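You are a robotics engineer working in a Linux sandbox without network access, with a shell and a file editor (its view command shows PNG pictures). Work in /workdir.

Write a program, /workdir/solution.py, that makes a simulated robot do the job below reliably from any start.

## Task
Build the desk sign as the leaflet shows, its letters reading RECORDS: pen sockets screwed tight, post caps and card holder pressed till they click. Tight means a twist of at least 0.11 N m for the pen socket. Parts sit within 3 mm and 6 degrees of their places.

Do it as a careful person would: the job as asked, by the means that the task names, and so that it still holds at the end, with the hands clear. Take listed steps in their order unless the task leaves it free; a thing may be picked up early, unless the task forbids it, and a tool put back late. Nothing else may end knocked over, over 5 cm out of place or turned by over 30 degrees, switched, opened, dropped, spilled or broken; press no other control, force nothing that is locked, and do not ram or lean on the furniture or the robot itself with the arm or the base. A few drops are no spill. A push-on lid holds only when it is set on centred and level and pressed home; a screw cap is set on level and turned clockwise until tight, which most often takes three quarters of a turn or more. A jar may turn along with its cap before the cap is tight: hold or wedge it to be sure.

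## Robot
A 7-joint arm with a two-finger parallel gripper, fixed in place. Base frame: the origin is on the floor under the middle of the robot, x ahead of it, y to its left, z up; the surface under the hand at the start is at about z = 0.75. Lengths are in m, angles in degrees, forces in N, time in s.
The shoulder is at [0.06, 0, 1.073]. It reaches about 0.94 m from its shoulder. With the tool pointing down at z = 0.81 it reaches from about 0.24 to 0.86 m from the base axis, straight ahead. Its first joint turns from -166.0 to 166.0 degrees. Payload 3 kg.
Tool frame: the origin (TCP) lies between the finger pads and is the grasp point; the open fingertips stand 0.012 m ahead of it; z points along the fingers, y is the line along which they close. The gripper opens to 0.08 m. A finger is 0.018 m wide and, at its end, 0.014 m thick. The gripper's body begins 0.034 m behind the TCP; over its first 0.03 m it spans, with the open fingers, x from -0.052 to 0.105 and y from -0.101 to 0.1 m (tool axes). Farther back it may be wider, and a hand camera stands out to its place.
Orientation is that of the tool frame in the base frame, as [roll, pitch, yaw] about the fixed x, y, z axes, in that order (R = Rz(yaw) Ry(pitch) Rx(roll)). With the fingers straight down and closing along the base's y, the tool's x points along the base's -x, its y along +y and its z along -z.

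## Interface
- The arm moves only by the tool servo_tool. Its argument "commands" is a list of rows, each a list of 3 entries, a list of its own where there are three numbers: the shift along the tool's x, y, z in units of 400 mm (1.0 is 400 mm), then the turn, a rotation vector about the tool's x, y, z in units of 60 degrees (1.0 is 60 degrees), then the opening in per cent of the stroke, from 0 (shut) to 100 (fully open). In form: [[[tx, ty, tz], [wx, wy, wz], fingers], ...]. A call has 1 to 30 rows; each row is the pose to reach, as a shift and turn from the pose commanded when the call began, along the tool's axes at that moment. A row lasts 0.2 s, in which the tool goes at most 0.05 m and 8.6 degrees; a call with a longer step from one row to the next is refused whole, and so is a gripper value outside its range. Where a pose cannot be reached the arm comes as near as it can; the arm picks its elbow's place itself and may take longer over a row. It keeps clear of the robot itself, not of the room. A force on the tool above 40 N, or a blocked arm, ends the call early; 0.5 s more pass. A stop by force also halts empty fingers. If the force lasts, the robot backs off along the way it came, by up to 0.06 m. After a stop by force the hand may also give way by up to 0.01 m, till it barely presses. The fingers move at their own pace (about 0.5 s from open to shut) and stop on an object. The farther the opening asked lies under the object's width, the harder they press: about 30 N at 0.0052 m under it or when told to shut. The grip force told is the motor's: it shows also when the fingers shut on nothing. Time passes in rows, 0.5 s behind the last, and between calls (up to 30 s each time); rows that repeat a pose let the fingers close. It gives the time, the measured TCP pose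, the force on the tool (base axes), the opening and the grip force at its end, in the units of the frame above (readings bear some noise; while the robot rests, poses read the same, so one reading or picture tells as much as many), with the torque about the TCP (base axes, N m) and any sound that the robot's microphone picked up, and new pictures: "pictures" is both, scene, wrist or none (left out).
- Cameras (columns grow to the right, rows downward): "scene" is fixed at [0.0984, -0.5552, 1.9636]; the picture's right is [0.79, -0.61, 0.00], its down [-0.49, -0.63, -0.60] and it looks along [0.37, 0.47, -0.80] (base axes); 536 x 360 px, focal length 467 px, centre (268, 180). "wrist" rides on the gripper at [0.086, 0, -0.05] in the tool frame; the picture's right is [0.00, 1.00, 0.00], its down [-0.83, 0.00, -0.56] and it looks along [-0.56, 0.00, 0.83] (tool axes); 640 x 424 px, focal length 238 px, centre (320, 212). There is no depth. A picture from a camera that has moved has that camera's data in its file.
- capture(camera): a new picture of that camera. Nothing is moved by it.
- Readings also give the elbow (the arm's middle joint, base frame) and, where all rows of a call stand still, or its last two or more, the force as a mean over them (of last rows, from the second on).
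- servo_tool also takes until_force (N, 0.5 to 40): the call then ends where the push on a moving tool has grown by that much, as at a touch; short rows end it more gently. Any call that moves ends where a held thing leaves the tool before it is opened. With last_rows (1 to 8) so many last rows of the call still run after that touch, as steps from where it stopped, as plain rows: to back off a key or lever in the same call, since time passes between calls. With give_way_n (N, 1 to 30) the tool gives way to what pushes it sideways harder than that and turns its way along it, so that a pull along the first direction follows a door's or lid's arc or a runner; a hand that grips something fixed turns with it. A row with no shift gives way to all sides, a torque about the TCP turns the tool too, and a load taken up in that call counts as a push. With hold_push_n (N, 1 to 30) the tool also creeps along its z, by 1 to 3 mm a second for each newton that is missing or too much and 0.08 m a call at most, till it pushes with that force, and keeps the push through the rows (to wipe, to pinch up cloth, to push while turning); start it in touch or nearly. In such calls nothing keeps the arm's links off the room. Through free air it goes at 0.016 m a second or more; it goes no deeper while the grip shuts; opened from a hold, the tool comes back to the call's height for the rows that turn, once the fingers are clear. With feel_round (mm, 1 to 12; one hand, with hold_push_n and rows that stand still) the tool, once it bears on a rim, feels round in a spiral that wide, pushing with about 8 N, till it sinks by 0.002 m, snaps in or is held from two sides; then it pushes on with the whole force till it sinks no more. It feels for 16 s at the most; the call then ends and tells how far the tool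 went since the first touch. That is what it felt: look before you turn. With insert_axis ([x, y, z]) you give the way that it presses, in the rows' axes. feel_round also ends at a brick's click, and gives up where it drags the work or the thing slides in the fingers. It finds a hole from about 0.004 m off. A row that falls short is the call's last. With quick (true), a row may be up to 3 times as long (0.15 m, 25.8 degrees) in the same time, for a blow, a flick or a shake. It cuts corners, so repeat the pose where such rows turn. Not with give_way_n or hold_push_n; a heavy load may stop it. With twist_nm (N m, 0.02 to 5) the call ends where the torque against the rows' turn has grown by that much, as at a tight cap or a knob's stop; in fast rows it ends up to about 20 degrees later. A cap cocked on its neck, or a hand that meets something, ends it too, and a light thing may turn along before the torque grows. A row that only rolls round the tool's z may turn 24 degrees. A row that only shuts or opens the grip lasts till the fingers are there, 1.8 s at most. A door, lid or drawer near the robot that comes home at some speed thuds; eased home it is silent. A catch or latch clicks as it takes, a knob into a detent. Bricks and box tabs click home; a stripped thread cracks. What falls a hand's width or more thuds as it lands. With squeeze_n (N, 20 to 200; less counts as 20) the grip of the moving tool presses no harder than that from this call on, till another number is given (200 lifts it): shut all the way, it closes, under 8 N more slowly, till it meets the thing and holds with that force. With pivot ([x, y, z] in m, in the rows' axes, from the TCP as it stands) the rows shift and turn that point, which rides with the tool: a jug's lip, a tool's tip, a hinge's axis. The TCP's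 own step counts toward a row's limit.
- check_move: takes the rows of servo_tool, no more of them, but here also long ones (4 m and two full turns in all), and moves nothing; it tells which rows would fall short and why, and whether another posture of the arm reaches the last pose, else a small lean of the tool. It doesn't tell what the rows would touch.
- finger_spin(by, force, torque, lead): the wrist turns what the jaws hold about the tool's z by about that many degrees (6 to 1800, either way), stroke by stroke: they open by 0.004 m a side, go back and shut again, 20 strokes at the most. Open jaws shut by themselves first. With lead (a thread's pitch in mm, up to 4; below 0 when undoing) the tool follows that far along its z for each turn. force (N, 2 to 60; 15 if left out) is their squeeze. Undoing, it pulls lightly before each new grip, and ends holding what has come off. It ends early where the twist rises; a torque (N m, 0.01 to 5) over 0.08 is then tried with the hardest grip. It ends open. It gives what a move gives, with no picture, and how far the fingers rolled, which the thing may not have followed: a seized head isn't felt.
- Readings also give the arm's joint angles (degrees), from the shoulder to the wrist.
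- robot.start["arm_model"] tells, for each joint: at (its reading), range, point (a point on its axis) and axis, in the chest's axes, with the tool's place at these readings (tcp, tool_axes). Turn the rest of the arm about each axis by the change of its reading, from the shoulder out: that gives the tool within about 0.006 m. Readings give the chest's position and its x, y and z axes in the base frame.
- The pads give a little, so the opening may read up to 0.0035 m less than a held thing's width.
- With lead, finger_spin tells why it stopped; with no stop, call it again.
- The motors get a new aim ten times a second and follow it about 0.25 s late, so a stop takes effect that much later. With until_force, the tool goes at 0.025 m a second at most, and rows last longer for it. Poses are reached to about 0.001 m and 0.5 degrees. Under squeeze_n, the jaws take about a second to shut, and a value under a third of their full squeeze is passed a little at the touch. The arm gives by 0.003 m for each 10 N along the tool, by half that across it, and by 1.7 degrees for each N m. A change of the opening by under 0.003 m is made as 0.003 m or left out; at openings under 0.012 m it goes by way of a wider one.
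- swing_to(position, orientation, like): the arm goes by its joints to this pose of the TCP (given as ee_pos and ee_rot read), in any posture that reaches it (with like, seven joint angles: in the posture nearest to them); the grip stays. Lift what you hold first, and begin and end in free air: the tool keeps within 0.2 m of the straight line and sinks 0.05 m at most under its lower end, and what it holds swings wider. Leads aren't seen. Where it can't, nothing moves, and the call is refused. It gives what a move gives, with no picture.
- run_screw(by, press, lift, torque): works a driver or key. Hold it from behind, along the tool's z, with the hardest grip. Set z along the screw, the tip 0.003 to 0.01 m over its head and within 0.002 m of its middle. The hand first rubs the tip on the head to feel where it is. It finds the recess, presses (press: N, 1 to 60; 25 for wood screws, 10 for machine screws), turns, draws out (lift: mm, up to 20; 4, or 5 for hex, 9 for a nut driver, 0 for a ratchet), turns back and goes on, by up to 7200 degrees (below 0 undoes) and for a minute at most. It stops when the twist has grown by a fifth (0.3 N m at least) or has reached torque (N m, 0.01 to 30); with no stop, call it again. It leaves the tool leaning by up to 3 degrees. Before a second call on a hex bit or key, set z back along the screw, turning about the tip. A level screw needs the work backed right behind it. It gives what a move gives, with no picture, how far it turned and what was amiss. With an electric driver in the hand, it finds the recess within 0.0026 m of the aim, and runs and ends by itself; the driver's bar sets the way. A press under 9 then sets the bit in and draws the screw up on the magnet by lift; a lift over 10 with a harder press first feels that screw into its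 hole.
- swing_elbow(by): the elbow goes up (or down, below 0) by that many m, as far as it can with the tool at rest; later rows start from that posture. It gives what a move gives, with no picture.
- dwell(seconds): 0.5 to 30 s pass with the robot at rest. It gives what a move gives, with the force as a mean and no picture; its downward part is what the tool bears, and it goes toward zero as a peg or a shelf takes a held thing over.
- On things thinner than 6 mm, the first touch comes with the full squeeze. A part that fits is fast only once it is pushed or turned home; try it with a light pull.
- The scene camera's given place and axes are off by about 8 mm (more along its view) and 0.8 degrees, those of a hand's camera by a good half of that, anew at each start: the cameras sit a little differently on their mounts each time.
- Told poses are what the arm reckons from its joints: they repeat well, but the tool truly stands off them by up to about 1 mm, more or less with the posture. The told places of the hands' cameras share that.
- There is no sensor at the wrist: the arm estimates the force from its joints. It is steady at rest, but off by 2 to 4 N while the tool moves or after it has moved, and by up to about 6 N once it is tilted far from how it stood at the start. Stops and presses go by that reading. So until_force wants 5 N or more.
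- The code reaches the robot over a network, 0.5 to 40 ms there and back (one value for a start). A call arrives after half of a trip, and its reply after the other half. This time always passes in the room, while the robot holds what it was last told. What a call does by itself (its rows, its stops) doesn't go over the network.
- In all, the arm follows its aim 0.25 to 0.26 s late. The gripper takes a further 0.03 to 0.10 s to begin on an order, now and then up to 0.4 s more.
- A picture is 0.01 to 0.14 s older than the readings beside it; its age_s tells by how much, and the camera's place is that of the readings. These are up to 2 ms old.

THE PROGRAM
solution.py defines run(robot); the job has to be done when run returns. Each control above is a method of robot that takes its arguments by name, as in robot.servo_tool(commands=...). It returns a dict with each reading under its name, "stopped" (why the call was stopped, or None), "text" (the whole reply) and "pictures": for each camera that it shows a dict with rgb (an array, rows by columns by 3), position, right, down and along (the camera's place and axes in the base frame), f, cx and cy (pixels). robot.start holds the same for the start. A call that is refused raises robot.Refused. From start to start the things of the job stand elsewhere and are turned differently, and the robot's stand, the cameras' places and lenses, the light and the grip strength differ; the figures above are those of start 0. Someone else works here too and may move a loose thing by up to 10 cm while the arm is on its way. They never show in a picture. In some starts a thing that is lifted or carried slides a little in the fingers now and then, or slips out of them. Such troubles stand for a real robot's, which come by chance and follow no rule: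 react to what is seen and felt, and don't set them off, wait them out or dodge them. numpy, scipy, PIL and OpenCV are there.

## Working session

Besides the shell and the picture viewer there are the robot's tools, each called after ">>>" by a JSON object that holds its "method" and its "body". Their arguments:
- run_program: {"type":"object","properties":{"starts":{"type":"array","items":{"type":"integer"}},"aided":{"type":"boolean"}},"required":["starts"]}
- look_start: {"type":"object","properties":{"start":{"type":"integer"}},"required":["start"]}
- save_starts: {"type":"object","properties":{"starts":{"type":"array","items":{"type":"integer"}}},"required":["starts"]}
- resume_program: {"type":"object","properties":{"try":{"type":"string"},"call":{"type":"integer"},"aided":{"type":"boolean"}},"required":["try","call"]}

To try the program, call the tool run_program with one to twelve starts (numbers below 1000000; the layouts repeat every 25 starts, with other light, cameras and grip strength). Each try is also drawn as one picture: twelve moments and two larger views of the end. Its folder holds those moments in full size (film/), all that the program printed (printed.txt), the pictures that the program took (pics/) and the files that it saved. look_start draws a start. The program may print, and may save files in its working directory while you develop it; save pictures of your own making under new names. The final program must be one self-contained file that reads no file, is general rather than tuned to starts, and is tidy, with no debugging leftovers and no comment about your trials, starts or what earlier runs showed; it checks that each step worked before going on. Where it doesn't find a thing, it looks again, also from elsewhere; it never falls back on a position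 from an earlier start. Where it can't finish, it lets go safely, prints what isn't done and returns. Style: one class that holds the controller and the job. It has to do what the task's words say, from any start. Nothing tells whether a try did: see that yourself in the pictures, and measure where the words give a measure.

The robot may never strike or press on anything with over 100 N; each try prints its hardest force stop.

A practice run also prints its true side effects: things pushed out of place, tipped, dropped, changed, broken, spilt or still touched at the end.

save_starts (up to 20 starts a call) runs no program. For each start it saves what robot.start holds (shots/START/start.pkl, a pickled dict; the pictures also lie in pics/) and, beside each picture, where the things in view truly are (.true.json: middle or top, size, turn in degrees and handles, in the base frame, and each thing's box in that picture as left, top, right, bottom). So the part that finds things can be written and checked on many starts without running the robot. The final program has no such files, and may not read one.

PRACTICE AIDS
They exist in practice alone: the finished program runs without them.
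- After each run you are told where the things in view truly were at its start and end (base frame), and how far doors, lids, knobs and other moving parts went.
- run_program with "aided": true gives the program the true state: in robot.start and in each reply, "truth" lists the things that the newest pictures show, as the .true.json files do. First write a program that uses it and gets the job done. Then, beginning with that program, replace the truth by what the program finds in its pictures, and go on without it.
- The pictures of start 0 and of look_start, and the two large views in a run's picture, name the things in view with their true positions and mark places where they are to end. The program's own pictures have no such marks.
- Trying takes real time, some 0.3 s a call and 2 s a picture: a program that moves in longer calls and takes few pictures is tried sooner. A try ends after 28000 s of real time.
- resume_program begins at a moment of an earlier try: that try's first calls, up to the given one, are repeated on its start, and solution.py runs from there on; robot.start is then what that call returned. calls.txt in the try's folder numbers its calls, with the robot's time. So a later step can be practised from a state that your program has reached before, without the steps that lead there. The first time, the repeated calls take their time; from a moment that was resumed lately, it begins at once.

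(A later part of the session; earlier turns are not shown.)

```bash
cd /workdir; python dev/rv.py 028_start70 full=1 cols=2 dots=0 631 2>&1 | tail -1; cp v/a.png v/b.png; python dev/rv.py 028_start71 full=1 cols=2 dots=0 658 2>&1 | tail -1; python -c "
import cv2,numpy as np
a=cv2.imread('v/b.png');b=cv2.imread('v/a.png');cv2.imwrite('v/a.png',np.hstack([a[:,:640],b[:,:640]]))"; grep -h -A7 "SLIDE.* tray" runs/028*/log.txt | grep "SLIDE.* tray\|follow.*tray" | cut -c1-130
```

```text
  SLIDE #56 tray (325.1 15.1 -0.0 | 0.0 -0.0 -0.1) by [  -0. -120.    0.] tool (365.1 15.1 26.0 | -180.0 0.0 -104.9) cost 18.7
   follow #66 tray 0.63 [2.7 24.3 -0.0 | -0.0 0.0 -0.6]
  SLIDE #297 tray (-324.8 15.0 -0.0 | 0.0 0.0 -0.0) by [  -0. -170.    0.] tool (-324.8 15.0 26.0 | -180.0 -0.0 15.1) cost 20.6
   follow #307 tray 0.83 [-10.8 50.7 -0.0 | -0.0 -0.0 -0.3]
  SLIDE #677 tray (327.8 -80.6 -0.0 | 0.0 -0.0 -0.7) by [-3. 96.  0.] tool (326.1 -218.6 16.0 | -180.0 -15.0 -90.7) cost 7.3
   follow #685 tray 0.85 [2.6 -81.3 -0.0 | -0.0 -0.0 -0.4]
  SLIDE #685 tray (-335.5 -104.4 -0.0 | 0.0 0.0 -0.3) by [ 11. 119.   0.] tool (-336.2 -242.4 16.0 | 180.0 -15.0 -90.3) cost 7.6
   follow #694 tray 0.52 [-12.3 -105.1 -0.0 | -0.0 -0.0 -0.5]
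  SLIDE #694 tray (327.8 -66.1 -0.0 | 0.0 -0.0 -1.1) by [-3. 81.  0.] tool (325.2 -204.1 16.0 | -180.0 -15.0 -91.1) cost 7.2
   follow #703 tray 0.85 [2.7 -66.9 -0.0 | 0.0 -0.0 -0.3]
  SLIDE #703 tray (-337.1 -90.2 -0.0 | 0.0 0.0 -0.8) by [ 12. 105.   0.] tool (-339.0 -228.1 16.0 | 180.0 -15.0 -90.8) cost 7.4
   follow #713 tray 0.84 [-6.6 -7.0 -0.0 | -0.0 0.0 0.1]
  SLIDE #52 tray (319.7 -12.4 -0.0 | -0.0 -0.0 2.6) by [  -0. -120.   -0.] tool (319.7 -12.4 26.0 | -180.0 0.0 -75.7) cost 21.8
   follow #62 tray 0.60 [1.9 1.7 -0.0 | 0.0 0.0 0.5]
  SLIDE #838 tray (321.6 -130.1 -0.0 | -0.0 -0.0 3.0) by [ -2. 118.   0.] tool (328.9 -267.9 16.0 | -180.0 -0.0 -87.0) cost 7.6
   follow #847 tray 0.81 [-3.7 -5.8 -0.0 | 0.0 -0.0 0.5]
  SLIDE #141 tray (324.8 15.8 -0.0 | -0.0 0.0 -0.0) by [  -0. -120.    0.] tool (324.8 15.8 26.0 | -180.0 -0.0 -89.8) cost 22.5
   follow #152 tray 0.66 [5.0 16.4 -0.0 | 0.0 0.0 -0.2]
  SLIDE #690 tray (329.8 -87.9 -0.0 | -0.0 0.0 -0.2) by [ -5. 104.   0.] tool (329.3 -225.9 16.0 | 180.0 -15.0 -90.2) cost 7.4
   follow #699 tray 0.85 [4.7 -60.3 -0.0 | 0.0 -0.0 -0.6]
  SLIDE #699 tray (329.5 -44.5 -0.0 | 0.0 0.0 -0.8) by [-5. 60.  0.] tool (327.5 -182.5 16.0 | 180.0 -15.0 -90.8) cost 7.0
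   follow #708 tray 0.85 [5.4 -48.4 -0.0 | 0.0 -0.0 -0.3]
  SLIDE #223 tray (322.0 13.2 -0.0 | -0.0 -0.0 -0.4) by [   0. -120.   -0.] tool (302.0 13.3 26.0 | -180.0 0.0 -105.5) cost 17.7
   follow #233 tray 0.50 [2.9 22.1 -0.0 | -0.0 -0.0 -0.2]
  SLIDE #788 tray (324.7 -85.4 -0.0 | -0.0 -0.0 -0.7) by [-3. 99.  0.] tool (323.0 -223.4 16.0 | -180.0 -15.0 -90.7) cost 7.4
   follow #798 tray 0.78 [2.5 -82.4 -0.0 | -0.0 0.0 0.2]
  SLIDE #798 tray (324.4 -69.3 -0.0 | -0.0 -0.0 -0.5) by [-2. 82.  0.] tool (323.3 -207.3 16.0 | -180.0 -15.0 -90.5) cost 7.2
   follow #806 tray 0.74 [2.1 -37.2 -0.0 | 0.0 -0.0 0.4]
  SLIDE #131 tray (324.9 14.3 -0.0 | -0.0 -0.0 -0.0) by [   0. -120.    0.] tool (344.9 14.2 26.0 | -180.0 -0.0 -90.1) cost 18.0
   follow #141 tray 0.70 [3.8 16.8 -0.0 | 0.0 0.0 -0.8]
  SLIDE #719 tray (328.6 -88.9 -0.0 | 0.0 -0.0 -0.9) by [ -4. 103.   0.] tool (326.5 -226.9 16.0 | -180.0 -15.0 -90.9) cost 7.4
   follow #728 tray 0.86 [4.3 -82.2 -0.0 | 0.0 -0.0 -0.1]
  SLIDE #728 tray (329.2 -68.0 -0.0 | 0.0 -0.0 -1.0) by [-4. 82.  0.] tool (326.8 -206.0 16.0 | -180.0 -15.0 -91.0) cost 7.2
   follow #736 tray 0.86 [4.1 -54.4 -0.0 | 0.0 -0.0 -0.6]
  SLIDE #113 tray (325.1 15.2 -0.0 | -0.0 -0.0 0.1) by [   0. -170.    0.] tool (365.1 15.2 26.0 | -180.0 -0.0 -89.9) cost 27.8
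   follow #123 tray 0.68 [0.9 0.7 -0.0 | -0.0 -0.0 -0.9]
  SLIDE #705 tray (324.8 -154.4 -0.0 | -0.0 -0.0 -1.1) by [  0. 170.   0.] tool (322.2 -292.4 16.0 | -180.0 -15.0 -91.1) cost 8.1
   follow #714 tray 0.25 [0.0 0.0 0.0 | 0.0 0.0 0.0]
  SLIDE #115 tray (325.0 14.3 -0.0 | 0.0 -0.0 -0.0) by [   0. -120.    0.] tool (325.0 14.3 26.0 | -180.0 -0.0 -90.1) cost 25.2
   follow #125 tray 0.74 [0.5 0.8 -0.0 | 0.0 0.0 0.0]
  SLIDE #629 tray (325.5 -104.9 -0.0 | 0.0 -0.0 -0.0) by [ -1. 119.   0.] tool (325.4 -242.9 16.0 | -180.0 -15.0 -90.0) cost 7.6
   follow #637 tray 0.88 [0.8 -45.8 -0.0 | 0.0 -0.0 -0.3]
  SLIDE #637 tray (325.7 -31.5 -0.0 | 0.0 -0.0 -0.3) by [-1. 46.  0.] tool (325.0 -169.5 16.0 | -180.0 -15.0 -90.3) cost 6.8
   follow #647 tray 0.92 [0.6 -5.8 -0.0 | 0.0 -0.0 0.4]
  SLIDE #121 tray (320.6 4.3 -0.0 | 0.0 -0.0 -1.1) by [  -0. -120.   -0.] tool (320.6 4.3 26.0 | -180.0 0.0 -76.2) cost 16.7
   follow #131 tray 0.68 [5.8 15.8 -0.0 | -0.0 0.0 0.0]
  SLIDE #615 tray (326.4 -99.9 -0.0 | 0.0 -0.0 -1.1) by [ -6. 104.   0.] tool (323.7 -237.9 16.0 | -180.0 -15.0 -91.1) cost 7.4
   follow #623 tray 0.85 [6.0 -88.9 -0.0 | -0.0 -0.0 -0.1]
  SLIDE #623 tray (326.6 -84.6 -0.0 | 0.0 -0.0 -1.2) by [-6. 89.  0.] tool (323.7 -222.6 16.0 | -180.0 -15.0 -91.2) cost 7.3
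   follow #631 tray 0.89 [6.0 -77.6 -0.0 | 0.0 -0.0 -0.1]
  SLIDE #139 tray (324.7 14.5 -0.0 | -0.0 0.0 -0.1) by [   0. -120.    0.] tool (344.7 14.5 26.0 | -180.0 -0.0 -90.0) cost 16.8
   follow #149 tray 0.71 [0.0 0.5 -0.0 | 0.0 -0.0 -0.2]
  SLIDE #650 tray (324.7 -105.0 -0.0 | -0.0 -0.0 -0.3) by [ -0. 119.   0.] tool (324.0 -243.0 16.0 | -180.0 -15.0 -90.3) cost 7.6
   follow #658 tray 0.31 [3.4 -105.9 0.0 | -0.0 -0.0 2.2]
  SLIDE #658 tray (328.0 -91.4 -0.0 | -0.0 -0.0 1.9) by [ -3. 106.  -0.] tool (332.6 -229.3 16.0 | -180.0 -15.0 -88.1) cost 7.4
   follow #667 tray 0.79 [0.5 -107.9 -0.0 | -0.0 -0.0 -3.0]
```

View /workdir/v/a.png

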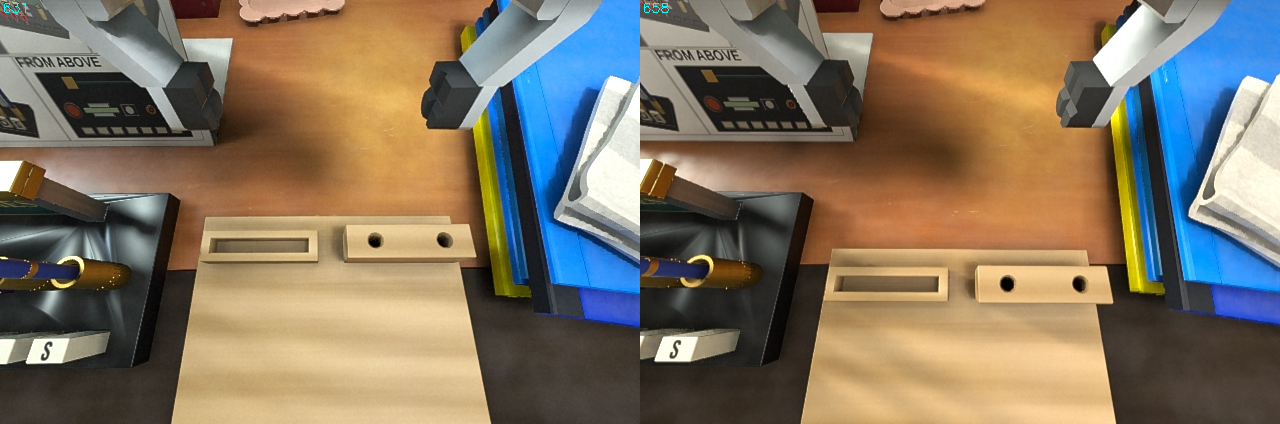

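```bash
cd /workdir && wc -l src/*.py && ls runs | tail -15 && cat src/h_motion.py
```

```text
    93 src/a_geom.py
   151 src/b_shapes.py
   124 src/c_parts.py
   215 src/d_vision.py
   128 src/e_arm.py
   178 src/f_find.py
   122 src/g_read.py
   194 src/g_take.py
   226 src/h_motion.py
   234 src/i_look.py
   624 src/j_job.py
  2289 total
027_start68
027_start69
027_start85
028_start50
028_start52
028_start53
028_start54
028_start55
028_start56
028_start58
028_start59
028_start61
028_start63
028_start70
028_start71

# ---------------------------------------------------------------- the controller and the job

TOUR = [((0, -170), (0, -230)), ((-230, -130), (-200, -230)), ((-380, -90), (-400, -200)), ((-380, 80), (-410, 0)),
        ((-380, 170), (-390, 180)), ((-280, 170), (-280, 170)), ((-260, 50), (-230, -10)), ((260, 50), (230, -10)),
        ((280, 190), (270, 180)), ((380, 190), (380, 190)), ((380, 60), (410, 0)), ((380, -90), (400, -190)),
        ((230, -110), (200, -200))]     # seen from the plinth (mm): where the camera looks, and from where
SAG = 25 * MM       # how far a carried part may have slid down in the fingers unnoticed


class Trouble(Exception):
    """A step did not go as it should."""


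class SignBuilder:
    def __init__(self, robot):
        self.robot = robot
        self.arm = arm_model(robot.start)
        self.opening = WIDE                 # what the fingers were last told
        self.mount = np.eye(4)              # the camera's true pose, from its told one
        self.site = None                    # where the plinth stood at first
        self.plinth, self.trays = None, []
        self.drawn = {}                     # the trays that were drawn forward, with where they stood
        self.fixtures = []                  # plinth, trays and leaflet
        self.things = []                    # the parts, as far as they are found
        self.held = None
        self.seated = {}                    # by seat, the parts that are home
        self.tried = []                     # the seats that a part was brought to
        self.fastened = set()               # the seats where a part was screwed tight or clicked
        self.lost = []                      # the parts that weren't where they seemed to be
        self.failed = []                    # the poses of the hand in which it failed to take a part
        self.last = None                    # the part that was handled last
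        self.slack = 0.0                    # how much of the margin round things is given up in a tight place
        self.clicked = False
        self.chance = np.random.default_rng(0)
        self.gains = np.ones(3)             # what makes the camera's colours true
        self.note(robot.start)

    # ------------------------------------------------------------ moving

    def note(self, reply):
        self.reply, self.gap = reply, reply['finger_gap']
        self.joints = np.array(reply['joint angles'])
        self.clicked |= any(sound in str(reply.get('heard')) for sound in ('click', 'snap'))
        self.tool = pose(reply['ee_pos'], Rotation.from_euler('xyz', reply['ee_rot'], degrees=True).as_matrix())
        if self.held:
            self.held.T = self.tool @ self.held.in_hand

    def send(self, poses, **options):
        """One call that takes the hand through the poses; gives why it stopped early, if so."""
        steps = inverse(self.tool) @ np.array(poses)
        turns = Rotation.from_matrix(steps[:, :3, :3]).as_rotvec(degrees=True)
        rows = [[(step[:3, 3] / 0.4).tolist(), (angle / 60).tolist(), float(100 * self.opening / WIDE)]
                for step, angle in zip(steps, turns)]
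        self.note(self.robot.servo_tool(commands=rows, **options))
        if self.held and self.gap < max(self.held.width - 4.5 * MM, 1 * MM):
            thing, self.held = self.held, None
            self.forget(thing)
            raise Trouble(f'the {thing.kind.name} slipped out')
        return self.reply['stopped']

    def settle(self, goal, within, tries=2):
        """Takes up what the hand is off its goal."""
        for _ in range(tries):
            if not same_pose(goal, self.tool, within / MM, within / MM / 2):
                self.send([*waypoints(self.tool, goal), goal])

    def follow_path(self, path):
        for k in range(0, len(path), 22):
            some = path[k:k + 22]
            if self.send([*some, some[-1]]):
                raise Trouble(f"the arm was {self.reply['stopped']}")
            if norm((some[-1] - self.tool)[:3, 3]) > 15 * MM:
                raise Trouble('the arm fell short')

    def creep(self, goal, force=7, stride=1.5 * MM, **options):
        """Goes slowly to the goal; tells whether it met something on the way."""
        path = waypoints(self.tool, goal, stride=stride, swing=1.0)
        return any(self.send(path[k:k + 30], until_force=force, **options) for k in range(0, len(path), 30))

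    def ease_off(self):
        """Takes back the push with which the hand bears down."""
        if self.reply['ft_force'][2] > 4:
            self.send([shifted(self.tool, 0.45 * MM * self.reply['ft_force'][2] * UP)] * 2)

    def rise(self, by, stride=0.02):
        self.ease_off()
        self.follow_path(waypoints(self.tool, shifted(self.tool, by * UP), stride=stride))

    def blockers(self, *left_out):
        """The boxes of everything that stands on the desk or is in the hand."""
        things = [thing for thing in self.fixtures + self.things if thing not in left_out]
        return np.vstack([moved_boxes(self.site, SURROUNDINGS[1:]), boxes_of(*things)])

    def world(self, *left_out):
        """The boxes that the hand has to keep clear of: also under the caps, and where a lost part was."""
        eaves = [moved_boxes(thing.T, block(25, 25, -64, 0)) for thing in self.seated.values() if thing.kind is CAP]
        ghosts = [thing for kind in filter(self.missing, PARTS)
                  for thing in [thing for thing in self.lost if thing.kind is kind][-self.missing(kind):]]
        boxes = np.vstack([self.blockers(self.held, *left_out), boxes_of(*ghosts), *eaves])
        boxes[:, 3, :3] = np.maximum(boxes[:, 3, :3] - self.slack, 2.5 * MM)
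        return np.vstack([moved_boxes(self.site, SURROUNDINGS[:1]), boxes])

    def haze(self, less=0):
        """The layer over the desk in which parts that aren't found may stand."""
        height = max([70] + [kind.size[2] / MM + 30 for kind in filter(self.missing, PARTS)])
        return block(3000, 3000, 0, height - less, self.site)

    def load_boxes(self):
        return moved_boxes(self.held.in_hand, self.held.kind.boxes) if self.held else NO_BOXES

    def movers(self):
        """The boxes of the hand and of what it holds, in the tool's frame."""
        return np.vstack([HAND_BODY, finger_boxes(max(self.gap, self.opening)), self.load_boxes()])

    def crossings(self, goal):
        """The stops on the ways across to a goal: level ones from low to high, then ones that draw a stretched arm in."""
        ends = (self.tool, goal)
        for height in max(goal[2, 3], self.tool[2, 3]) + np.array([0, 1, 2, 3, 4, 5, 6, 8, 10, 13, 16, 20]) * 0.015:
            a, b = (shifted(T, (height - T[2, 3]) * UP) for T in ends)
            yield [a, b]
            yield [a, *(hand(T[:3, 3], yaw_and_lean(T)[0]) for T in (a, b)), b]
        for lifts, height in itertools.product(itertools.product((0.09, 0.04, 0), repeat=2), (0.2, 0.3)):
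            a, b = (shifted(T, lift * UP) for T, lift in zip(ends, lifts))
            drawn_in = [T[:2, 3] * min(0.7 / norm(T[:2, 3]), 1) for T in ends]
            yield [a, *(hand([*p, DESK + height], yaw_and_lean(T)[0]) for p, T in zip(drawn_in, ends)), b]

    def route(self, goal):
        """The first way up and across that is clear and within the joints' range; it ends over the goal."""
        world, movers, haze = self.world(), self.movers(), NO_BOXES
        if norm((goal - self.tool)[:2, 3]) > 0.12:
            movers, haze = np.vstack([movers, moved_boxes(pose(-SAG * self.tool[2, :3]), self.load_boxes())]), self.haze()
        for stops, long_way in itertools.product(self.crossings(goal), (False, True)):
            legs = [(p, q, 2 * k == len(stops)) for k, (p, q) in enumerate(zip([self.tool, *stops], stops))]
            if all(clearance(moved_boxes(waypoints(p, q, long_way and main, 0.015), movers),
                             np.vstack([world, haze[:main]]), 8 * MM).min() >= 8 * MM for p, q, main in legs[1:]):
                path = [T for p, q, main in legs if not np.allclose(p, q, atol=1e-4) for T in waypoints(p, q, long_way and main)]
                trail, miss = follow(self.arm, [self.joints], np.array([*path, *waypoints(stops[-1], goal)])[:, None])
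                room = joint_room(self.arm, np.vstack([self.joints, trail[:, 0]]))
                if miss < 0.003 and room.min() >= min(0, room[0] - 0.5) and arm_clearance(self.arm, trail[:, 0], world).min() > 0:
                    return path
        return None

    def raise_elbow(self):
        """Brings the elbow back up where it has drifted aside."""
        upright = postures(self.arm, [self.tool])[0]
        sunk = forward(self.arm, upright)[2][0, 3, 2] - forward(self.arm, self.joints[None])[2][0, 3, 2]
        if sunk > 0.015:
            self.note(self.robot.swing_elbow(by=float(sunk)))

    def travel(self, goal, within=2 * MM):
        path = self.route(goal)
        if path is None:
            self.follow_path(self.route(self.site @ hand((0, -0.2, 0.25), 90)) or [])
            self.raise_elbow()
            path = self.route(goal)
        if path is None:
            raise Trouble('the arm has no clear way there')
        if norm((goal - self.tool)[:2, 3]) > 0.05 or norm(turn_between(self.tool, goal)) > 20:
            self.follow_path(path)
            self.raise_elbow()
            path = []
        over = path[-1] if path else self.tool
        self.follow_path(path + list(waypoints(over, goal)) * bool(norm((goal - over)[:3, 3]) > 1 * MM))
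        self.settle(goal, within)

    def strains(self, tools, opening, world, others, *room):
        """What each pose of the hand costs: in the world and for the joints, then by each of the others."""
        costs = np.zeros((1 + len(others), len(tools)))
        costs[0], opening = tightness(tools, opening, world, *room), np.broadcast_to(opening, len(tools))
        free = np.flatnonzero(np.isfinite(costs[0]))
        if len(free):
            rough = (tools[free, :3] * [20, 20, 20, 100]).round().reshape(len(free), -1)
            _, some, like = np.unique(rough + 0.0, axis=0, return_index=True, return_inverse=True)
            q, spare = postures(self.arm, tools[free[some]])
            above = follow(self.arm, q, [shifted(tools[free[some]], 0.05 * k * UP) for k in (1, 2)])[0][-1]
            spare = np.minimum(spare, joint_room(self.arm, above))
            costs[0, free] += np.where(spare > 4, 2 * np.maximum(1 - spare / 20, 0) ** 2, np.inf)[like.ravel()]
            for cost, boxes in zip(costs, [world, *others]):
                cost[free] += np.where(arm_clearance(self.arm, q, boxes) > 8 * MM, 0, np.inf)[like.ravel()]
            for cost, boxes in zip(costs[1:], others):
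                cost[free] += tightness(tools[free], opening[free], boxes, *room)
        return costs

    def strain(self, tools, opening, world, *room):
        return self.strains(tools, opening, world, [], *room)[0]

    # ------------------------------------------------------------ looking

    def snap(self):
        view = make_view(self.robot.capture(camera='wrist')['pictures']['wrist'], self.tool, self.gap)
        view.T, view.gains = view.told @ self.mount, self.gains
        return view

    def look_at(self, point, eye, yaw=None, tilt=-15):
        """A picture of the point from the eye, or from as near to it as the hand gets."""
        inward = unit((self.arm.points[0] - eye) * [1, 1, 0])
        moves = np.array([back * inward + up * UP for back in (0, 0.03, 0.06, 0.1, 0.15)
                          for up in (0, 0.025, 0.05, 0.08, 0.12)])
        now = yaw_and_lean(self.tool)[0] if yaw is None else yaw
        angles = np.array(list(itertools.product(range(-180, 180, 15), range(-30, 31, 15))))
        tools = np.tile([hand((0, 0, 0), now + a, b) for a, b in angles], (len(moves), 1, 1, 1))
        tools[..., :3, 3] = eye + moves[:, None] - (tools @ CAMERA)[..., :3, 3]
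        sight = unit(np.einsum('mi,maij->maj', point - eye - moves, (tools @ CAMERA)[..., :3, :3]))
        cost = (norm(moves)[:, None] / 0.03 + (norm(sight - unit(np.array([0, -0.15, 1]))) / 0.4) ** 4
                + np.abs(angles[:, 0]) / (120 if yaw is None else 30) + np.abs(angles[:, 1] - tilt) / 30)
        world = self.world()
        cost += 5 * np.array([hidden(eye + move, point[None], world, -2 * MM) for move in moves])
        order = np.argsort(cost.ravel())[:1500]
        tools, cost = tools.reshape(-1, 4, 4)[order], cost.ravel()[order]
        world = np.vstack([world, self.haze(40)])
        best = (np.inf, None)
        for k in range(0, len(cost), 50):
            if cost[k] < best[0]:
                total = cost[k:k + 50] + self.strain(tools[k:k + 50], WIDE, world, 20 * MM, 10 * MM)
                best = min(best, (total.min(), k + total.argmin()), key=lambda pair: pair[0])
        if best[1] is None:
            raise Trouble('the hand cannot get a look there')
        if not self.held:
            self.opening = WIDE
        self.travel(tools[best[1]], 6 * MM)
        return self.snap()

    def look_near(self, frame, point, eye, **how):
        """As look_at, with the places in mm in some frame."""
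        return self.look_at(place(frame, np.array(point) * MM), place(frame, np.array(eye) * MM), **how)
```

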